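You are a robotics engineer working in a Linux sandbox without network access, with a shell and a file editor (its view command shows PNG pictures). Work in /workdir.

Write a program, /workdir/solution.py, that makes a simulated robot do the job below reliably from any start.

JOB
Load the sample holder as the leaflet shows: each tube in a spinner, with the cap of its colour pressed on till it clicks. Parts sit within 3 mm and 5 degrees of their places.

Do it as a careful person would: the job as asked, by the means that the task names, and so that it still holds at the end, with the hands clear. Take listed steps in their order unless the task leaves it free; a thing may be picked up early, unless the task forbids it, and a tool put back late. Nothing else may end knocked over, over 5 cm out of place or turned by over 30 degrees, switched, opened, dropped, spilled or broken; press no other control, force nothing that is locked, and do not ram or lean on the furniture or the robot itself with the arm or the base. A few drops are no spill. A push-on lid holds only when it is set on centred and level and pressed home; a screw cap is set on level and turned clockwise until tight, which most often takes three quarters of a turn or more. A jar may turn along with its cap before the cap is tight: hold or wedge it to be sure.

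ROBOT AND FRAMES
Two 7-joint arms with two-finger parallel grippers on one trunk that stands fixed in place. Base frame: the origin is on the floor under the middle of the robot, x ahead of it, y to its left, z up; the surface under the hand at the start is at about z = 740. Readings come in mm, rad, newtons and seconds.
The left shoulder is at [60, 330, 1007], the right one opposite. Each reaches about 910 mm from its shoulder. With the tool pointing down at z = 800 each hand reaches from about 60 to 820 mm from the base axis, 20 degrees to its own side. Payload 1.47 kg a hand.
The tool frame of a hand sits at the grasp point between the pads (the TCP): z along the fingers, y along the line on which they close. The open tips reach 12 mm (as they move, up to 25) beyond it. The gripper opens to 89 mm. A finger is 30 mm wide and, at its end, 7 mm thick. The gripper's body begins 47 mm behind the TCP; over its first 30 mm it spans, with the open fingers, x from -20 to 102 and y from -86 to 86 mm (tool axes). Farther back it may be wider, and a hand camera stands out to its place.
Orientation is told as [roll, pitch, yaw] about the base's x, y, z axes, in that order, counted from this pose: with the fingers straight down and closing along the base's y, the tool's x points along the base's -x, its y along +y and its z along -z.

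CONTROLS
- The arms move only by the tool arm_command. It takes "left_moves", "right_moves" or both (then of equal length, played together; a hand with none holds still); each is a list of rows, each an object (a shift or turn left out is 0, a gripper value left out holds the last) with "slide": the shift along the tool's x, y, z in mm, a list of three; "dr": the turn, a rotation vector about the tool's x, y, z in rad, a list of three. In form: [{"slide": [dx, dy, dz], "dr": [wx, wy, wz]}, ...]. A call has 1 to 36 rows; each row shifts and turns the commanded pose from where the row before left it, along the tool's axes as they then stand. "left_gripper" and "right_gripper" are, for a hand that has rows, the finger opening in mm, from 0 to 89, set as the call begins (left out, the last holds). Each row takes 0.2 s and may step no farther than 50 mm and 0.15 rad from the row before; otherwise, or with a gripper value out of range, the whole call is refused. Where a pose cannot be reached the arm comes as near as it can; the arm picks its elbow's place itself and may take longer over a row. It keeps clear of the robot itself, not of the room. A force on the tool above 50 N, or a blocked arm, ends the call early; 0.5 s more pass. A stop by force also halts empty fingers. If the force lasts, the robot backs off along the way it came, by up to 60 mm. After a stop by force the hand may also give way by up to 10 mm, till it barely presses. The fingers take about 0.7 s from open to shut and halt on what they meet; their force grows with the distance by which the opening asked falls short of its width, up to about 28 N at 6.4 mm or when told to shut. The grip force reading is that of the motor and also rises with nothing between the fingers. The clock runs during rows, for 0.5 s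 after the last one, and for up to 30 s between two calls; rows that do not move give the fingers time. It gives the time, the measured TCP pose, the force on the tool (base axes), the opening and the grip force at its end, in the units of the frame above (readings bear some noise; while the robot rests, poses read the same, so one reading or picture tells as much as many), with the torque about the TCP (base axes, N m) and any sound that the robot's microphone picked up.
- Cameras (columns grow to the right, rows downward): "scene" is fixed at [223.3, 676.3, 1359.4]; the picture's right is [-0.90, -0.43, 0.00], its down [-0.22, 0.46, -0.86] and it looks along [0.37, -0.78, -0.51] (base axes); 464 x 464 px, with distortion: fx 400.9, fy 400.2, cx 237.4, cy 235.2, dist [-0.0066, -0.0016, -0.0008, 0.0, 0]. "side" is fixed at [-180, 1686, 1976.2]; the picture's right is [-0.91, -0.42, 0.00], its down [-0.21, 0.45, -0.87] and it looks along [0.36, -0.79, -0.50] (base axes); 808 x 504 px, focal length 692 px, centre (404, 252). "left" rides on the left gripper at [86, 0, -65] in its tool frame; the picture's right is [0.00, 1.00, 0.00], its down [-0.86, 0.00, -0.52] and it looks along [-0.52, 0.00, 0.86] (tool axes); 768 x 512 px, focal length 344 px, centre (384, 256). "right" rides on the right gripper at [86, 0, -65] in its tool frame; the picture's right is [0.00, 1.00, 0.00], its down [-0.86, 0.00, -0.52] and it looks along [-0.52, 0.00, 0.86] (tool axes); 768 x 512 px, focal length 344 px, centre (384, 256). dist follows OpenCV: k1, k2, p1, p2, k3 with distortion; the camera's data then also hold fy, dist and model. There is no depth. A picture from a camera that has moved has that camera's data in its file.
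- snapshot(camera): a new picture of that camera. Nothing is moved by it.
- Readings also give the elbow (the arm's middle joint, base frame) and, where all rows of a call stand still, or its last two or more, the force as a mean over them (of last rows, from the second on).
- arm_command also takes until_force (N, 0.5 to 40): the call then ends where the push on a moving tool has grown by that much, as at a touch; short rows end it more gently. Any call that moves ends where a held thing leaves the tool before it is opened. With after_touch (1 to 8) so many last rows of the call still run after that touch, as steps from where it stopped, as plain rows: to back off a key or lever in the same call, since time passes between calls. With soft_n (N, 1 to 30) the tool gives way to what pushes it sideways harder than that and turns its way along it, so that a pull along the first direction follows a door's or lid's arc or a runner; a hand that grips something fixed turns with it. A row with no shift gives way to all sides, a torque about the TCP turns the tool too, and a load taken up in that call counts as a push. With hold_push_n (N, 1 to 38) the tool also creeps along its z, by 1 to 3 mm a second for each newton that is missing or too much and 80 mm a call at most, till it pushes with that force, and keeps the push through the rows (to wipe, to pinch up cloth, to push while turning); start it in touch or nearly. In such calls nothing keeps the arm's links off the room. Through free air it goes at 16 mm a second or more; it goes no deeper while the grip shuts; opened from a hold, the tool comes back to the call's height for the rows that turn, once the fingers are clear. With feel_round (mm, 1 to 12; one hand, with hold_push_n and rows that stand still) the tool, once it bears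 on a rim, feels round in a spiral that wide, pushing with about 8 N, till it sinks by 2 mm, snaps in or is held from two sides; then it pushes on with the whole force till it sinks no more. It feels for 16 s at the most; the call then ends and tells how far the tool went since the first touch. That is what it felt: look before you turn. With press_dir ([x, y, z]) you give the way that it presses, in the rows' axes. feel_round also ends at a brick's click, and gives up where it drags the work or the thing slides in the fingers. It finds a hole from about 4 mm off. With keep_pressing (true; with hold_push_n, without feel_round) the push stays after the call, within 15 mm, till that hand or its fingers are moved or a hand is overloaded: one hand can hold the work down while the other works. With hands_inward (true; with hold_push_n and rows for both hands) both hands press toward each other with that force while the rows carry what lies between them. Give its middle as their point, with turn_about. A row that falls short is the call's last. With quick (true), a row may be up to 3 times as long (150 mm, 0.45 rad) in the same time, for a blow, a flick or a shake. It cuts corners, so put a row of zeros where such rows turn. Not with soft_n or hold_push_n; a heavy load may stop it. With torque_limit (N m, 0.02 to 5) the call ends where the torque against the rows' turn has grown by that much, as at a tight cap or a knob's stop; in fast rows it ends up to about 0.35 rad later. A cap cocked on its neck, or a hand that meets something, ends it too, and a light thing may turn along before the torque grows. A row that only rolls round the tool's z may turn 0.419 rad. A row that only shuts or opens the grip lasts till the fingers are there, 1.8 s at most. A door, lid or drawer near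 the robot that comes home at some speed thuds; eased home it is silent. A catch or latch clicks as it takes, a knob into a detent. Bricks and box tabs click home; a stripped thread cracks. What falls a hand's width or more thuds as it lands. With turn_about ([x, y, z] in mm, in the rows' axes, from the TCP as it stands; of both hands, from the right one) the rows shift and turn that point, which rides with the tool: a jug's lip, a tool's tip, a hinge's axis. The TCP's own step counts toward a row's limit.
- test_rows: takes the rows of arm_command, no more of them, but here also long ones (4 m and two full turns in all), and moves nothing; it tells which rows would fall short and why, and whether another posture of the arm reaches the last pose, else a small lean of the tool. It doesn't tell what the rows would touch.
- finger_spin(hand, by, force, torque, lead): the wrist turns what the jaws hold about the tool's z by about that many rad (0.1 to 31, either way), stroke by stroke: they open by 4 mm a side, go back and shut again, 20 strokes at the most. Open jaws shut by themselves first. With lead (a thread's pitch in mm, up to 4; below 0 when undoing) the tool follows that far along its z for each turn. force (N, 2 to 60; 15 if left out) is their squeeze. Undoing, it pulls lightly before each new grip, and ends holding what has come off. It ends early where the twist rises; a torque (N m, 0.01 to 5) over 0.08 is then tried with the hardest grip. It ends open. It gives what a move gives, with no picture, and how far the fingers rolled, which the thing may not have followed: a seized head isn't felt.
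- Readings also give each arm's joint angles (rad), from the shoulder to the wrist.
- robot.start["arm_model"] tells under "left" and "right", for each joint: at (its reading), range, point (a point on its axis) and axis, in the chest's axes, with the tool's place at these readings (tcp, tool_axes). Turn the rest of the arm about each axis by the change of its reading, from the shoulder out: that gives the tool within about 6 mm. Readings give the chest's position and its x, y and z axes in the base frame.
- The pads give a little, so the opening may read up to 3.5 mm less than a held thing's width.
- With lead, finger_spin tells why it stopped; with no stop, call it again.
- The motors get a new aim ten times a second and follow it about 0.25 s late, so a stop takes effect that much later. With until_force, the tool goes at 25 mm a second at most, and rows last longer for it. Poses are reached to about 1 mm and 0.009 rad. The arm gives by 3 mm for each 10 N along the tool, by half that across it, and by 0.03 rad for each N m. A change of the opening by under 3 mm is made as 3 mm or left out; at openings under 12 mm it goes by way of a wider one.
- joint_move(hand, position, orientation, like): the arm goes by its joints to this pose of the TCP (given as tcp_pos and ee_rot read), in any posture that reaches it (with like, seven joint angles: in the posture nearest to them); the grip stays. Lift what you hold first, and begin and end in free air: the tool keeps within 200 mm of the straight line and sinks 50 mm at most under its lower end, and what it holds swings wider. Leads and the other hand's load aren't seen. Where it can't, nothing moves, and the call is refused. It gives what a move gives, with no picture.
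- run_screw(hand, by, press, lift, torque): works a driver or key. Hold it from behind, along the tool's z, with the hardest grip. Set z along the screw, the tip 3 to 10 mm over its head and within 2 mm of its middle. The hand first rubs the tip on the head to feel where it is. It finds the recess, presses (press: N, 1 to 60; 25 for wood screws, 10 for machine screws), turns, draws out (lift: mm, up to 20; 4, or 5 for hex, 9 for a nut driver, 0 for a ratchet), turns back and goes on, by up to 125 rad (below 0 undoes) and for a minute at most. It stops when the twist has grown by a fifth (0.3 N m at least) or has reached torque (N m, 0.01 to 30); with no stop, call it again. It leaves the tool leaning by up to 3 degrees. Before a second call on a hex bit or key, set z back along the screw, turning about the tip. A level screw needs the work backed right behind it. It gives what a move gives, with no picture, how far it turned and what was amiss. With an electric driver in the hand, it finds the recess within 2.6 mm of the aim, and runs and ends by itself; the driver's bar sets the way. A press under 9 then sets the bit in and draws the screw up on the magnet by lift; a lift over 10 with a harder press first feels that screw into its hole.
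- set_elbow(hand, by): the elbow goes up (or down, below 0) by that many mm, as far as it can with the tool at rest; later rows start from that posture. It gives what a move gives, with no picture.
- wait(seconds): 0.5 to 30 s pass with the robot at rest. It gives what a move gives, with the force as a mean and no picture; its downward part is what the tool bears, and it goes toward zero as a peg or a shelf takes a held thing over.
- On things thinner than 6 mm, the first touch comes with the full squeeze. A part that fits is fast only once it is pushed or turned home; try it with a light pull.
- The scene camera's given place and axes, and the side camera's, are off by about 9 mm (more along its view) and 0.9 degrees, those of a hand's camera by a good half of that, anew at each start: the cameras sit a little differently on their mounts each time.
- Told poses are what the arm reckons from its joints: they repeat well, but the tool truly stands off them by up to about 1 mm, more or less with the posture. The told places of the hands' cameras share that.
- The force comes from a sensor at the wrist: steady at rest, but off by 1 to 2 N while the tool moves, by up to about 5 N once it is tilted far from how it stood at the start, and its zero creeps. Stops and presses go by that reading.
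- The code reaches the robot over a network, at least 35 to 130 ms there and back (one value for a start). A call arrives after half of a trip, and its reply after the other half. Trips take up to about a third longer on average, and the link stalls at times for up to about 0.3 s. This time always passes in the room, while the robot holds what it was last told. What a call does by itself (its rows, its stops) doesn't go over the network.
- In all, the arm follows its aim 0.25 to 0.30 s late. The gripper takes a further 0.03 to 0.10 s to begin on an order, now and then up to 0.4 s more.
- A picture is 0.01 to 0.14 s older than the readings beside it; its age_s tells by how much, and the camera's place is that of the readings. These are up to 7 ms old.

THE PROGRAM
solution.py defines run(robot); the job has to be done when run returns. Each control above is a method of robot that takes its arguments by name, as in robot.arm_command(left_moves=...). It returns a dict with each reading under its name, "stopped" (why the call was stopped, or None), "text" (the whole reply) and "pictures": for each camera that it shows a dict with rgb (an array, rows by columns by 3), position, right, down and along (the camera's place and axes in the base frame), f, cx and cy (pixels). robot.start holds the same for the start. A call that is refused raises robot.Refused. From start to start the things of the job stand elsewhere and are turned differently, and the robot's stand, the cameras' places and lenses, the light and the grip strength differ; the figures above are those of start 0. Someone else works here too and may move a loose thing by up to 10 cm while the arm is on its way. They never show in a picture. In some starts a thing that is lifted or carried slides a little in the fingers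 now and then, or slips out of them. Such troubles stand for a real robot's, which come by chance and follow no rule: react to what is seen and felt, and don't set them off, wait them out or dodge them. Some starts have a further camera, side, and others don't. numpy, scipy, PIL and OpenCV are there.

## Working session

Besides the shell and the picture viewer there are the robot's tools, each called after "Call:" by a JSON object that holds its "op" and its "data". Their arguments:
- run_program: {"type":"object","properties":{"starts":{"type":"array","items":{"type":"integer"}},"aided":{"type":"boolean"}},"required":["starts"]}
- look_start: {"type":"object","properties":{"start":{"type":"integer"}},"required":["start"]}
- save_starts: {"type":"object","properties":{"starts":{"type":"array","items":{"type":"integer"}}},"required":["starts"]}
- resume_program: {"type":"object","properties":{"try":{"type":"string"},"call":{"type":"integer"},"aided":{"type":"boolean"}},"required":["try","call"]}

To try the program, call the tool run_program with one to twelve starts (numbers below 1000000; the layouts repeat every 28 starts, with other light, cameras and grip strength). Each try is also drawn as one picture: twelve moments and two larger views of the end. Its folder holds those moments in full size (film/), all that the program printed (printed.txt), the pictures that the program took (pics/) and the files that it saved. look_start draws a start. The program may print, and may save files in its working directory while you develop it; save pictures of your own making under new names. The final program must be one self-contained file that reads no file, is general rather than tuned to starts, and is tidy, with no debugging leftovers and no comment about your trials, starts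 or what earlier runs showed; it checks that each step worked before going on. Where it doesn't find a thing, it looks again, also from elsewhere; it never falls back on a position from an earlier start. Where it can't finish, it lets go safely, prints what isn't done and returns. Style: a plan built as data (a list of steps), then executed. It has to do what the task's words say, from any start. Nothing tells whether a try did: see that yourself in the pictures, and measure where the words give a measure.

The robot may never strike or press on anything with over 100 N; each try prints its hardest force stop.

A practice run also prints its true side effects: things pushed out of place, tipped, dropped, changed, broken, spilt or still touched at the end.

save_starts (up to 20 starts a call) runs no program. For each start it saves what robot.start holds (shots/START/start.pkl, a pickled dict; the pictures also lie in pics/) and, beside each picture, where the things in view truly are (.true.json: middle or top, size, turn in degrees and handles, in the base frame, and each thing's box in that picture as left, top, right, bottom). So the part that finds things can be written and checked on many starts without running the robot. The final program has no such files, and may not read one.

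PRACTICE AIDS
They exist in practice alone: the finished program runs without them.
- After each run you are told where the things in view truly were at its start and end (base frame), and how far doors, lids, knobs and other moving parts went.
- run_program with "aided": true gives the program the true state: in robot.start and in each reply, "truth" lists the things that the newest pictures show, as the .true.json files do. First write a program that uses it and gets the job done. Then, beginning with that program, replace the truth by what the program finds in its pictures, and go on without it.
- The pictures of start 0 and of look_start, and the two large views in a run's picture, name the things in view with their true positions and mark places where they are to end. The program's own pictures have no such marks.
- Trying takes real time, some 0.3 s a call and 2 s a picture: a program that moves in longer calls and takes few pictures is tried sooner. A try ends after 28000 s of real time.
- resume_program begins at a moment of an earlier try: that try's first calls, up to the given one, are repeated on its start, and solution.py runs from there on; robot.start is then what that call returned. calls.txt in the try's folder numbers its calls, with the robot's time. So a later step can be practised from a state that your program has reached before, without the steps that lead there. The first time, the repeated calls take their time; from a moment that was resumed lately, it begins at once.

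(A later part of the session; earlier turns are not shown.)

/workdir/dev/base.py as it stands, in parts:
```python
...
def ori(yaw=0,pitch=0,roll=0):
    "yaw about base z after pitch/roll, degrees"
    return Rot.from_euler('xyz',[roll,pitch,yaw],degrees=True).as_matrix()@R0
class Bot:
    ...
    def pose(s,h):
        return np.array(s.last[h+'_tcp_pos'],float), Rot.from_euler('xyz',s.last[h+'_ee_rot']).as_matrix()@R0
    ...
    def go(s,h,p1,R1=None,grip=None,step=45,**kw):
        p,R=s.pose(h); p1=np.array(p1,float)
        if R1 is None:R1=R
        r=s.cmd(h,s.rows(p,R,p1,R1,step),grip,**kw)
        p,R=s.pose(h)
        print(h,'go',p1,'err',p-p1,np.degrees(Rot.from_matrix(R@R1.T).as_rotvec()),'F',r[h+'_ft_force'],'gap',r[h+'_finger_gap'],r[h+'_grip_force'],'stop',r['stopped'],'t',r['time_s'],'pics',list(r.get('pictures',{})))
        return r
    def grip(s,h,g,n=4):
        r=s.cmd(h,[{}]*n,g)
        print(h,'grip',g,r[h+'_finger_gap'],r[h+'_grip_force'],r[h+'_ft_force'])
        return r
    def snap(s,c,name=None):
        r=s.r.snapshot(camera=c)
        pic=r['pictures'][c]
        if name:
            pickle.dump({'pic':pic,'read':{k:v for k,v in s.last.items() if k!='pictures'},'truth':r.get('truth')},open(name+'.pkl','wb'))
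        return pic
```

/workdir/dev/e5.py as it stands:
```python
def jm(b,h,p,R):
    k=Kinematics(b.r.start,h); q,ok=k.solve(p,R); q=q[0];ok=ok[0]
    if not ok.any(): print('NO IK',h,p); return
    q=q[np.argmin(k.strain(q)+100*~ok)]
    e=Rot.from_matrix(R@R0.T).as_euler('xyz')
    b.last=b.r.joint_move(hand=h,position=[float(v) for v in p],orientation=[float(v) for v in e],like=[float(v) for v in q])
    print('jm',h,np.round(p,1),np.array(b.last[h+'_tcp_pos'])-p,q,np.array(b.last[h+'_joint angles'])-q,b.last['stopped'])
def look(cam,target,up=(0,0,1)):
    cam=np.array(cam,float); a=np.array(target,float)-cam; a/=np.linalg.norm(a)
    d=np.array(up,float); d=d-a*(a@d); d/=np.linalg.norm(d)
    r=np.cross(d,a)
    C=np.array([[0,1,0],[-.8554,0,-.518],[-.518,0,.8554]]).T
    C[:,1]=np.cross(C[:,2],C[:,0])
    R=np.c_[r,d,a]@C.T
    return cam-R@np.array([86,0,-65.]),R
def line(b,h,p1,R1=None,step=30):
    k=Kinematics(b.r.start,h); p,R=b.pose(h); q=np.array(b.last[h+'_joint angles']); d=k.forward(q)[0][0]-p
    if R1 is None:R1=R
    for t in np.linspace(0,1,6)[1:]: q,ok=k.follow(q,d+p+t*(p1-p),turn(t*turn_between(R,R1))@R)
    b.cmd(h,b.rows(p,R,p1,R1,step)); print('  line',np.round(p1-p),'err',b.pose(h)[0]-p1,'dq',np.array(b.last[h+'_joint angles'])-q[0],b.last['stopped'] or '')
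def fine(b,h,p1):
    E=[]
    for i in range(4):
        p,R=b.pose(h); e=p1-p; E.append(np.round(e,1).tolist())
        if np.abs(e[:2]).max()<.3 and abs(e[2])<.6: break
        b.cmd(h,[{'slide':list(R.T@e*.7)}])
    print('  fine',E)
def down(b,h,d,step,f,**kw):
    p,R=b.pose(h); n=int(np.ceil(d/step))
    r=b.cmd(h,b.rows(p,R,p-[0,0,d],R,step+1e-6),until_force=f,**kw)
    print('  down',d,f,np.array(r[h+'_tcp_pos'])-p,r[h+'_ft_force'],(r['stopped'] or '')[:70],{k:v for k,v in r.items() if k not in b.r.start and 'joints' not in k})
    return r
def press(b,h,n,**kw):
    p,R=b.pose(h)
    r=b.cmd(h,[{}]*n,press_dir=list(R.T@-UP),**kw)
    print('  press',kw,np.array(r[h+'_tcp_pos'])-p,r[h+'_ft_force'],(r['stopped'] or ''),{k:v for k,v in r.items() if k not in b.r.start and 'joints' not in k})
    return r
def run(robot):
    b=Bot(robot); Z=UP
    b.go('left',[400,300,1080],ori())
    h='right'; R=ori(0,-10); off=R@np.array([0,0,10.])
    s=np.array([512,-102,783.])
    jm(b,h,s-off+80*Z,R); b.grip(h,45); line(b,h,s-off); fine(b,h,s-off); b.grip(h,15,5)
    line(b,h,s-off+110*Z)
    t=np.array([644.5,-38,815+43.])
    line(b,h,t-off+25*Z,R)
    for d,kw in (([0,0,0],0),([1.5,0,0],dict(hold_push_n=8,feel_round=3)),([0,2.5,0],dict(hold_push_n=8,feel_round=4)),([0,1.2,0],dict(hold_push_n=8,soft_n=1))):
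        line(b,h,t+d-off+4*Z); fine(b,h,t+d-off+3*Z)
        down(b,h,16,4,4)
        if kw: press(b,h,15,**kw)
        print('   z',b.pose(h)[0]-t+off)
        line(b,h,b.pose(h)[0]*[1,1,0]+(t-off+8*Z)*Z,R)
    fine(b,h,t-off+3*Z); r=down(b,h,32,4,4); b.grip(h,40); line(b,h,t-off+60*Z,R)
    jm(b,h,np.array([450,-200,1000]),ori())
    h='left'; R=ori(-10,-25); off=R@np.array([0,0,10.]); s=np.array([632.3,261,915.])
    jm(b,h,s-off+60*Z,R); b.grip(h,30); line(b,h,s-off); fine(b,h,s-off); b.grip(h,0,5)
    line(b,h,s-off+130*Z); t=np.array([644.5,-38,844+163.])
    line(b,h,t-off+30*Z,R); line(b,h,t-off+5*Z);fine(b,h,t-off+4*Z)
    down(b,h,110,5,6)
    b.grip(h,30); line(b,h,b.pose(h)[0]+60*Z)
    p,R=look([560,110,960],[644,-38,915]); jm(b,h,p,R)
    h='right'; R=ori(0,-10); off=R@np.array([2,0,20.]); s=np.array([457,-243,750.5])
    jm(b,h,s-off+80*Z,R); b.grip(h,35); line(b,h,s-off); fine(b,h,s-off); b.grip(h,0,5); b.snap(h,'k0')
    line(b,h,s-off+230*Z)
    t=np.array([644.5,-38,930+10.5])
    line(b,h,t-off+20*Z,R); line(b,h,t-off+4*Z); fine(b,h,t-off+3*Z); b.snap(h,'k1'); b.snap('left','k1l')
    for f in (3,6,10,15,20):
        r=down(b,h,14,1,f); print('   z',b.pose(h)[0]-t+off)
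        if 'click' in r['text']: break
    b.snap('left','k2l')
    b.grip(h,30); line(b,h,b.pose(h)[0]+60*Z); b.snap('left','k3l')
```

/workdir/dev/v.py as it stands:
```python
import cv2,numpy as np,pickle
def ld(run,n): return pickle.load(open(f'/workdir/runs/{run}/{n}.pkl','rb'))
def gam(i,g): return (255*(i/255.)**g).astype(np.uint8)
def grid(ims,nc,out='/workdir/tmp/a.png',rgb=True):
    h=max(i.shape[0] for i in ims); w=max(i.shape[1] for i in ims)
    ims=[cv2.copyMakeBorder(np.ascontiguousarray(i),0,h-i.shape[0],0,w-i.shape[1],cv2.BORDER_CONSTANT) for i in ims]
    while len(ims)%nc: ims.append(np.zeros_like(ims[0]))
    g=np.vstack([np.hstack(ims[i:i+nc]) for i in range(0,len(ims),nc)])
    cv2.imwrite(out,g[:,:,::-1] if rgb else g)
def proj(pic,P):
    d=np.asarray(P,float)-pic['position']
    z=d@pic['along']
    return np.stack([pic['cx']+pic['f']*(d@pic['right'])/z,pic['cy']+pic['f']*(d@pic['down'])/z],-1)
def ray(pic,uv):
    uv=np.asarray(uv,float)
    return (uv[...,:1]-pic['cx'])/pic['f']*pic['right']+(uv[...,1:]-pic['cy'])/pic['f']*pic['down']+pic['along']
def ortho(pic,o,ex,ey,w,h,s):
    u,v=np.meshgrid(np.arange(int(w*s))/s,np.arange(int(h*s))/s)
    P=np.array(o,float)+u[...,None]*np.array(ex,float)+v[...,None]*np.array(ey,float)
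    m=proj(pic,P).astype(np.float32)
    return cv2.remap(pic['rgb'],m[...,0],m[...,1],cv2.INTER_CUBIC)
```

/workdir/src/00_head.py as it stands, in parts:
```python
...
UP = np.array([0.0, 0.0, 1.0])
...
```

```bash
cd /workdir; head -42 runs/008_start0/printed.txt | cut -c1-330 | sed 's/pics \[\]//; s/stop None//; s/  */ /g'; python3 - <<'E'
import sys; sys.path.insert(0,'dev')
from v import *
import glob
grid([cv2.imread(f) for f in sorted(glob.glob('runs/008_start0/film/*'))[1:7]],3,rgb=False)
E
```

```text
left go [ 400. 300. 1080.] err [-0.5 -0.1 -0.7] [-0.06 -0.11 -0. ] F [0.3, 0.2, 0.0] gap 88.8 0.0 t 1.4 
jm right [ 510.3 -102. 872.8] [ 0.04 0.1 -0.75] [ 0.49 0.14 0. 2.21 -0.14 0.64 -2.55] [-0.01 0. 0.01 -0. -0. 0. 0. ] None
right grip 45 44.9 0.0 [0.2, 0.0, 0.2]
 line [ -0. -0. -80.] err [ 0.24 -0.6 0.15] dq [-0.01 -0. 0.01 -0. -0.01 0. 0. ] 
 fine [[-0.2, 0.6, -0.2], [-0.0, 0.8, 0.3], [0.2, -0.3, 0.2]]
right grip 15 24.8 24.6 [0.2, 0.2, 0.0]
 line [ 0. -0. 110.] err [-0.36 0. -0.45] dq [-0.02 0. 0.02 -0. -0. 0. 0. ] 
 line [133. 64. -10.] err [0.64 0.8 1.25] dq [ 0.02 0. -0.03 -0.01 0.02 0.01 -0.01] 
 line [ -1. -1. -22.] err [-0.26 -1. -0.35] dq [-0. -0. 0. 0. -0. -0. 0.] 
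 fine [[0.3, 1.0, -0.7], [-0.2, -0.6, -0.9], [0.6, -0.2, 0.4], [0.1, 0.2, 0.5]]
 down 16 4 [ 0.1 -0.2 -15. ] [0.0, 0.2, -0.2] {}
 z [ 0.04 -0.4 -12.55]
 line [ 0. 0. 21.] err [-1.4 0.8 -0.65] dq [ 0. -0. -0. 0.01 -0.01 -0.01 0.01] 
 line [ 3. -0. -3.] err [ 1.14 -0.5 0.85] dq [-0. -0. 0. -0. -0. 0. -0.] 
 fine [[-1.1, 0.5, -1.9], [-0.8, 0.4, -0.7], [0.3, -0.2, 0.5]]
 down 16 4 [-0.1 0.5 -4.8] [-0.4, -0.2, 0.3] stopped in row 3 (right hand): the force on the tool changed by as muc {'stopped in row 3 (right hand)': "the force on the tool changed by as much as was asked; the commanded pose now lies on the row's line, as far along as the tool got"}
 press {'hold_push_n': 8, 'feel_round': 3} [ -1.5 -0.5 -23.9] [-0.1, 0.2, 0.2] stopped in row 15 (right hand): it sank and bears again, or is held from two sides; the commanded pose is now the measured one {'left_mean force': [-0.01, 0.16, -0.02], 'right_mean force': [-1.63, -0.33, 3.45], 'the right tool went since the first t
 z [ -0.36 0.2 -26.25]
 line [ 0. 0. 34.] err [ 0.6 0. -0.05] dq [-0.01 0. 0.01 -0. -0. 0. 0. ] 
 line [-0. 2. -4.] err [-0.46 0. 0.15] dq [ 0. -0. 0. 0. -0. 0. 0.] 
 fine [[0.5, 0.0, -1.2], [-0.2, -0.3, 0.1]]
 down 16 4 [ 0.3 -1.3 -6.6] [-1.2, -2.3, 1.5] stopped in row 4 (right hand): the force on the tool changed by as muc {'stopped in row 4 (right hand)': "the force on the tool changed by as much as was asked; the commanded pose now lies on the row's line, as far along as the tool got"}
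 press {'hold_push_n': 8, 'feel_round': 4} [ -1.5 -0.8 -22.3] [3.4, -4.5, 7.8] {'left_mean force': [0.04, 0.15, -0.06], 'right_mean force': [-0.15, -1.44, 6.79], 'the right tool went since the first touch': [-1.2, -0.2, -0.4]}
 z [ -0.96 0.7 -26.05]
 line [ 0. 0. 34.] err [-4.1 1.7 -6.75] dq [-0. 0. 0.01 0.01 -0. -0.01 0. ] 
 line [ 5. -1. 3.] err [ 0.24 0. -0.25] dq [-0. -0. 0. 0.01 -0. -0. -0. ] 
 fine [[-0.2, 0.0, -0.8], [-0.0, 0.2, -0.7], [0.1, 0.1, 0.7], [0.2, 0.2, -0.5]]
 down 16 4 [ 0.2 0.4 -4.8] [0.2, 0.0, 0.1] stopped in row 3 (right hand): the force on the tool changed by as muc {'stopped in row 3 (right hand)': "the force on the tool changed by as much as was asked; the commanded pose now lies on the row's line, as far along as the tool got"}
 press {'hold_push_n': 8, 'soft_n': 1} [-0.4 -0.2 -0.3] [0.6, -0.1, 7.5] {'left_mean force': [0.02, 0.03, 0.05], 'right_mean force': [-0.82, -0.9, 7.04]}
 z [-0.36 1.2 -1.65]
 line [ 0. 0. 10.] err [-1.7 -1.1 -6.35] dq [-0. 0.01 0.01 -0. 0. 0.01 -0. ] 
 fine [[2.1, -0.1, 1.3], [0.3, 0.3, 0.3]]
 down 32 4 [-0.2 0.4 -4.6] [-0.1, 0.0, 0.4] stopped in row 3 (right hand): the force on the tool changed by as muc {'stopped in row 3 (right hand)': "the force on the tool changed by as much as was asked; the commanded pose now lies on the row's line, as far along as the tool got"}
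right grip 40 39.6 0.1 [0.0, -0.1, 0.2]
 line [ 0. -0. 62.] err [-0.46 -0.3 -0.05] dq [-0.01 -0. 0.01 0. -0. -0. 0. ] 
jm right [ 450 -200 1000] [-0.3 0.2 -0.1] [ 0.7 -0.23 -0.35 2.17 -0.08 1.19 -2.75] [ 0. -0. 0. 0. -0. -0. 0.01] None
NO IK left [628.14 261.73 984.06]
left grip 30 29.7 0.1 [0.1, 0.0, 0.1]
 line [ 228. -38. -156.] err [ 0.56 -0.73 1.14] dq [-0.39 -0.07 0.48 0. -0.22 -0.03 0.15] 
 fine [[-0.6, 0.7, -1.1], [-0.3, 0.5, 0.4], [0.2, -0.7, 0.4], [0.1, -0.5, 0.4]]
left grip 0 9.6 27.8 [-0.2, 0.1, 0.1]
 line [ -0. 1. 130.] err [-0.54 -0.03 0.14] dq [-0.02 -0. 0.02 0.01 -0.01 -0. 0.01] 
```

View /workdir/tmp/a.png

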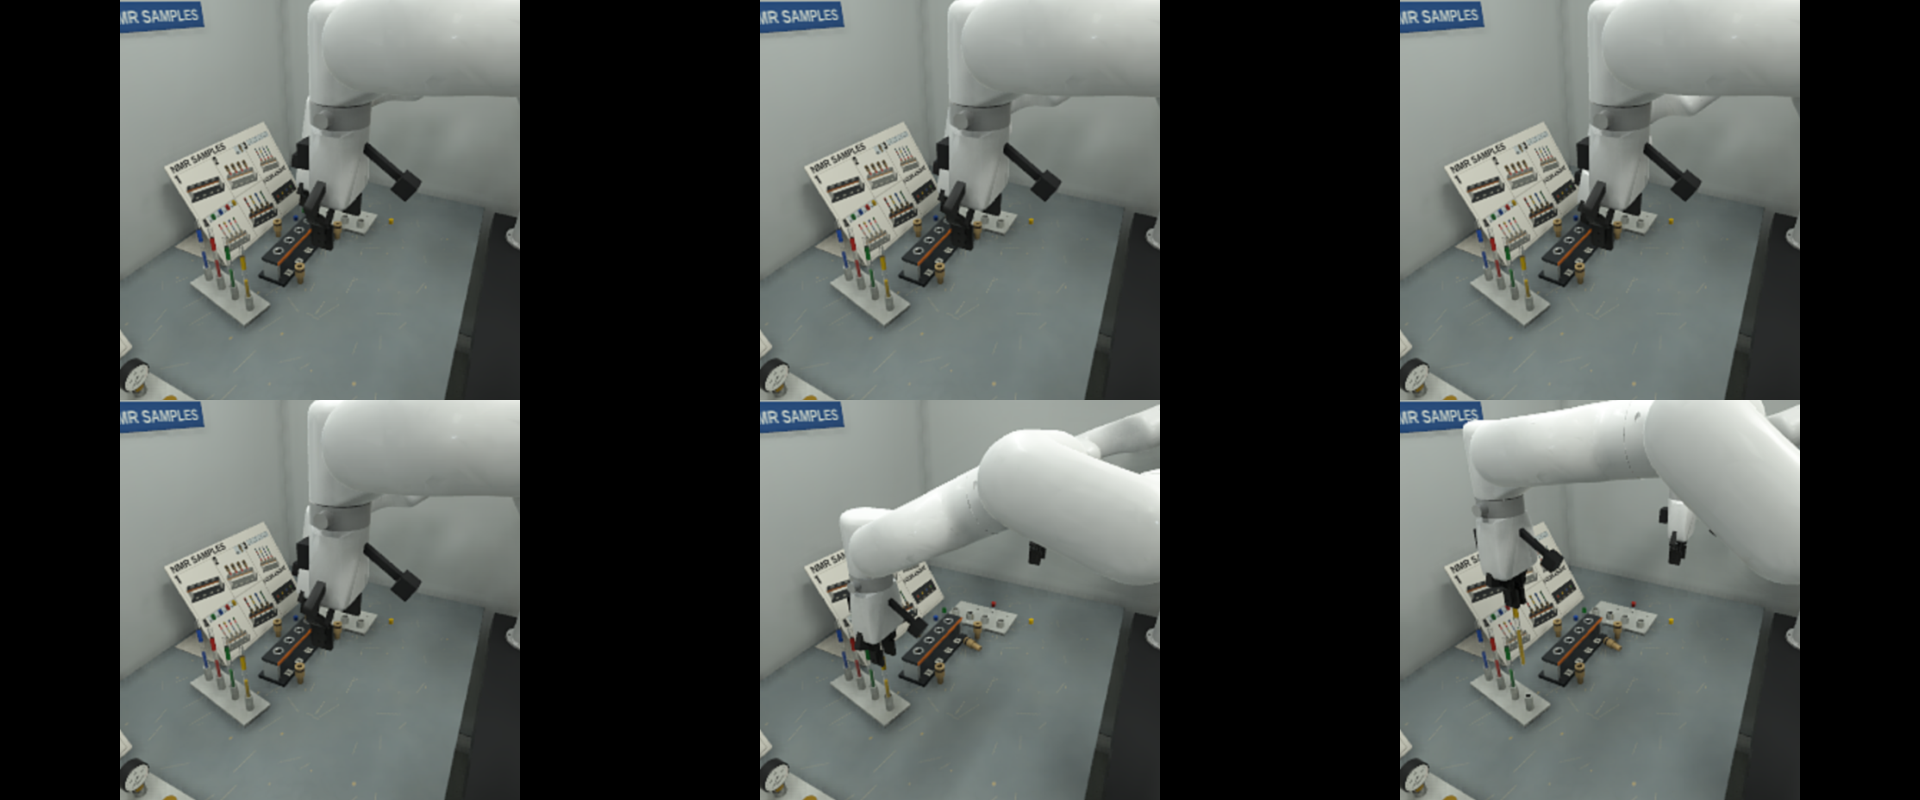

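```bash
cd /workdir; python3 - <<'E'
s=open('dev/e5.py').read()
a=s.index("def run(robot)")
s=s[:a]+'''def run(robot):
    b=Bot(robot); Z=UP
    b.go('left',[400,300,1080],ori())
    h='right'; R=ori(0,-10); off=R@np.array([0,0,10.])
    s=np.array([512,-102,783.])
    jm(b,h,s-off+80*Z,R); b.grip(h,45); line(b,h,s-off); fine(b,h,s-off); b.grip(h,15,5)
    line(b,h,s-off+110*Z)
    t=np.array([644.5,-38,815+43.])
    line(b,h,t-off+25*Z,R); line(b,h,t-off+4*Z); fine(b,h,t-off+3*Z)
    down(b,h,32,4,4); press(b,h,15,hold_push_n=8,feel_round=3)
    b.grip(h,40); line(b,h,t-off+60*Z,R)
    jm(b,h,np.array([450,-150,1000]),ori())
    h='left'; R=ori(0,-25); off=R@np.array([0,0,10.]); s=np.array([632.3,261,915.])
    jm(b,h,s-off+60*Z,R); b.grip(h,30); line(b,h,s-off); fine(b,h,s-off); b.grip(h,0,5)
    line(b,h,s-off+130*Z); t=np.array([644.5,-38,844+163.])
    line(b,h,t-off+30*Z,R); line(b,h,t-off+5*Z);fine(b,h,t-off+4*Z)
    down(b,h,110,5,6)
    b.grip(h,30); line(b,h,b.pose(h)[0]+60*Z)
    p,R=look([540,165,960],[644,-38,915]); jm(b,h,p,R)
    h='right'; R=ori(0,-10); off=R@np.array([2,0,20.]); s=np.array([457,-243,750.5])
    jm(b,h,s-off+80*Z,R); b.grip(h,35); line(b,h,s-off); fine(b,h,s-off); b.grip(h,0,5); b.snap(h,'k0')
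    line(b,h,s-off+40*Z); line(b,h,s-off+230*Z+[80,100,0])
    t=np.array([644.5,-38,930+10.5])
    line(b,h,t-off+20*Z,R); line(b,h,t-off+4*Z); fine(b,h,t-off+3*Z); b.snap(h,'k1'); b.snap('left','k1l')
    for f in (3,6,10,15,20):
        r=down(b,h,14,1,f); print('   z',b.pose(h)[0]-t+off)
        if 'click' in r['text']: break
    b.snap('left','k2l')
    b.grip(h,30); line(b,h,b.pose(h)[0]+60*Z); b.snap('left','k3l')
'''
s=s.replace("{k:v for k,v in r.items() if k not in b.r.start and 'joints' not in k}","{k:v for k,v in r.items() if k not in b.r.start and 'joints' not in k and 'stopped' not in k and 'mean' not in k}")
open('dev/e5.py','w').write(s)
E
cat src/00_head.py src/30_kin.py dev/base.py dev/e5.py > solution.py
```

```text
(no output)
```

Call:
{"op": "run_program", "data": {"starts": [0]}}

```text
start 0: the program ran to its end; ended at 101 s after 56 calls; force stops 0; side effects: none; picture: runs/009_start0/film.png
truly, at the start (base frame, mm): spinner middle [741.0, -19.0, 767.0], turned -36.0 degrees; spinner middle [579.0, 125.0, 767.0], turned 139.0 degrees; spinner middle [512.0, -102.0, 767.0], turned 97.0 degrees; spinner middle [576.0, -90.0, 767.0], turned -39.0 degrees; red sample tube middle [733.0, 240.0, 841.0], turned -102.0 degrees; yellow sample tube middle [632.0, 261.0, 841.0], turned -102.0 degrees; blue sample tube middle [784.0, 229.0, 841.0], turned -102.0 degrees; green sample tube middle [683.0, 250.0, 841.0], turned -102.0 degrees; red cap middle [607.0, -288.0, 747.0], turned 38.0 degrees; yellow cap middle [457.0, -243.0, 747.0], turned 101.0 degrees; blue cap middle [740.0, -121.0, 747.0], turned -135.0 degrees; green cap middle [740.0, -175.0, 747.0], turned -164.0 degrees; spinner board middle [611.0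, -194.0, 757.0], turned -89.0 degrees; tube holder middle [708.0, 245.0, 766.0], turned -102.0 degrees
truly, at the end (base frame, mm): spinner middle [741.0, -19.0, 767.0], turned -36.0 degrees; spinner middle [579.0, 125.0, 767.0], turned 139.0 degrees; spinner middle [645.0, -38.0, 816.0], turned 90.0 degrees; spinner middle [576.0, -90.0, 767.0], turned -39.0 degrees; red sample tube middle [733.0, 240.0, 841.0], turned -102.0 degrees; yellow sample tube middle [645.0, -37.0, 841.0], turned -98.0 degrees; blue sample tube middle [784.0, 229.0, 841.0], turned -102.0 degrees; green sample tube middle [682.0, 251.0, 841.0], turned -102.0 degrees; red cap middle [607.0, -288.0, 747.0], turned 38.0 degrees; yellow cap middle [645.0, -37.0, 926.0], turned 108.0 degrees; blue cap middle [740.0, -121.0, 747.0], turned -135.0 degrees; green cap middle [740.0, -175.0, 747.0], turned -164.0 degrees; leaflet middle [881.0, -44.0, 873.0], turned -90.0 degrees; spinner board middle [611.0, -194.0, 757.0], turned -89.0 degrees; tube holder middle [708.0, 245.0, 766.0], turned -102.0 degrees
    2.08 -0.1   0.57 -2.93] [ 0.11  0.   -0.12 -0.01  0.02  0.01 -0.01] None
left grip 30 29.7 0.1 [0.9, -0.4, 0.3]
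  line [ -0.   0. -60.] err [ 0.53 -0.3   0.14] dq [-0.01  0.    0.01 -0.    0.   -0.   -0.  ] 
  fine [[-0.5, 0.3, -0.1], [1.1, -0.4, -0.4], [-0.3, 0.3, 1.1], [-0.5, 0.2, -0.4]]
left grip 0 9.6 27.7 [1.0, -0.4, 0.4]
  line [ -0.   0. 130.] err [-1.17  0.5  -0.26] dq [-0.01 -0.    0.01  0.    0.    0.   -0.  ] 
  line [  13. -300.   -8.] err [1.43 1.1  1.04] dq [-0.01 -0.01  0.01  0.01 -0.01 -0.01  0.01] 
  line [ -1.  -1. -26.] err [-0.17 -0.1  -1.16] dq [-0.  0.  0.  0. -0.  0. -0.] 
  fine [[0.2, 0.1, 0.2]]
  down 110 6 [  0.8  -0.5 -95.4] [1.0, -0.2, 1.1] stopped in row 22 (left hand): the force on the tool changed by as muc {}
left grip 30 29.7 0.1 [1.1, -0.4, 0.4]
  line [ 0.  0. 60.] err [-0.4  0.4 -0.5] dq [-0.01 -0.    0.01  0.01 -0.01 -0.    0.  ] 
jm left [588.3  70.7 979.8] [ 0.68 -0.08  0.14] [0.34 0.1  0.   2.11 1.16 0.58 1.49] [ 0.08  0.   -0.09 -0.    0.01  0.01 -0.01] None
jm right [ 455.5 -243.   850.5] [ 0.3  -0.6  -0.64] [ 1.01 -0.17 -0.8   2.59 -0.32  0.51 -2.67] [-0.02  0.01  0.02 -0.    0.01  0.   -0.01] None
right grip 35 34.3 0.0 [-0.1, -0.2, 0.0]
  line [ -0.  -0. -80.] err [0.   0.   0.06] dq [-0.03 -0.01  0.03  0.   -0.01 -0.   -0.  ] 
  fine [[-0.0, 0.0, -0.1]]
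right grip 0 14.9 27.8 [0.1, -0.2, 0.1]
  line [ 0.  0. 40.] err [ 0.1   0.4  -0.44] dq [-0.01  0.    0.01  0.    0.   -0.   -0.  ] 
  line [ 80. 100. 190.] err [ 0.1  -0.1   0.76] dq [-0.07 -0.    0.07 -0.    0.    0.   -0.  ] 
  line [107. 105. -21.] err [ 0.9  -0.2   0.46] dq [-0.03 -0.01  0.05 -0.   -0.03 -0.    0.02] 
  line [ -1.   0. -16.] err [-0.4  -0.6   0.06] dq [-0.   -0.    0.    0.   -0.01 -0.    0.  ] 
  fine [[0.4, 0.6, -1.1], [1.0, -0.3, 0.4], [-0.4, 0.4, 0.5], [-0.4, 0.2, -0.5]]
  down 14 3 [  0.5  -0.5 -13.3] [-0.2, -0.1, 2.5]  {}
   z [ 0.4   0.3  -9.74]
  down 14 6 [0.1 0.3 0.1] [0.0, 0.0, 1.2] stopped in row 8 (right hand): the force on the tool changed by as muc {}
   z [ 0.5   0.6  -9.64]
  down 14 10 [ 0.1 -0.3 -0.1] [-0.1, 0.0, 1.6] stopped in row 11 (right hand): the force on the tool changed by as mu {}
   z [ 0.6   0.3  -9.74]
  down 14 15 [ 0.8  0.6 -1.5] [0.0, 0.0, 15.1]  {'heard': 'snap'}
   z [  1.4    0.9  -11.24]
  down 14 20 [ 2.3  1.2 -4.2] [-0.2, -0.5, 25.6]  {}
   z [  3.7    2.1  -15.44]
right grip 30 29.7 0.0 [0.0, 0.0, 0.0]
  line [ 0.  0. 60.] err [ -3.7  -1.5 -23. ] dq [-0.01  0.01  0.02  0.03 -0.   -0.02 -0.  ]
```

```bash
cd /workdir; ls -la . src dev tmp runs
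```

```text
.:
total 52
drwxr-xr-x  9 agent agent  4096 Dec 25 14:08 .
drwxr-xr-x 22 root  root   4096 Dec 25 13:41 ..
drwxr-xr-x  2 agent agent  4096 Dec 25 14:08 dev
drwxr-xr-x  2 agent agent  4096 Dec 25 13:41 pics
drwxr-xr-x  9 agent agent  4096 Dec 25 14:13 runs
drwxr-xr-x 30 agent agent  4096 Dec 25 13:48 shots
-rw-r--r--  1 agent agent 11188 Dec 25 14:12 solution.py
drwxr-xr-x  2 agent agent  4096 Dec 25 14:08 src
drwxr-xr-x  3 agent agent  4096 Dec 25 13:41 start0
drwxr-xr-x  2 agent agent  4096 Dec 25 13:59 tmp

dev:
total 56
drwxr-xr-x 2 agent agent 4096 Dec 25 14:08 .
drwxr-xr-x 9 agent agent 4096 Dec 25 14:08 ..
-rw-r--r-- 1 agent agent 2496 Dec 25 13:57 ba.py
-rw-r--r-- 1 agent agent 2311 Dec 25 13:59 ba2.py
-rw-r--r-- 1 agent agent 2027 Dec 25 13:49 base.py
-rw-r--r-- 1 agent agent  799 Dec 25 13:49 e1.py
-rw-r--r-- 1 agent agent 1497 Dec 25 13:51 e2.py
-rw-r--r-- 1 agent agent 1071 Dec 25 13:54 e3.py
-rw-r--r-- 1 agent agent 2399 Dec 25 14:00 e4.py
-rw-r--r-- 1 agent agent 3717 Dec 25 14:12 e5.py
-rw-r--r-- 1 agent agent  992 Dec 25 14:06 f.py
-rw-r--r-- 1 agent agent 2400 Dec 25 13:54 kin.py
-rw-r--r-- 1 agent agent 1920 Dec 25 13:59 m.py
-rw-r--r-- 1 agent agent 1199 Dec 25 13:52 v.py

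runs:
total 36
drwxr-xr-x 9 agent agent 4096 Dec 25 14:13 .
drwxr-xr-x 9 agent agent 4096 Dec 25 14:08 ..
drwxr-xr-x 3 agent agent 4096 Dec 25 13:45 002_start1
drwxr-xr-x 4 agent agent 4096 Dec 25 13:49 004_start0
drwxr-xr-x 4 agent agent 4096 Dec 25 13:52 005_start0
drwxr-xr-x 4 agent agent 4096 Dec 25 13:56 006_start0
drwxr-xr-x 4 agent agent 4096 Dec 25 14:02 007_start0
drwxr-xr-x 4 agent agent 4096 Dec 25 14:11 008_start0
drwxr-xr-x 4 agent agent 4096 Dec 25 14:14 009_start0

src:
total 20
drwxr-xr-x 2 agent agent 4096 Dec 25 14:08 .
drwxr-xr-x 9 agent agent 4096 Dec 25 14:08 ..
-rw-r--r-- 1 agent agent 1347 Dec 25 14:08 00_head.py
-rw-r--r-- 1 agent agent 4097 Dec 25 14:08 30_kin.py

tmp:
total 8560
drwxr-xr-x 2 agent agent    4096 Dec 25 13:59 .
drwxr-xr-x 9 agent agent    4096 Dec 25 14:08 ..
-rw-r--r-- 1 agent agent  982832 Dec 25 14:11 a.png
-rw-r--r-- 1 agent agent 2390781 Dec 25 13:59 b.png
-rw-r--r-- 1 agent agent     240 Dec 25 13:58 cal0.npy
-rw-r--r-- 1 agent agent     312 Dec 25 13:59 cal1.npy
-rw-r--r-- 1 agent agent 5366478 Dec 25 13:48 scenes.png
-rw-r--r-- 1 agent agent     524 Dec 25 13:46 truth.py
```

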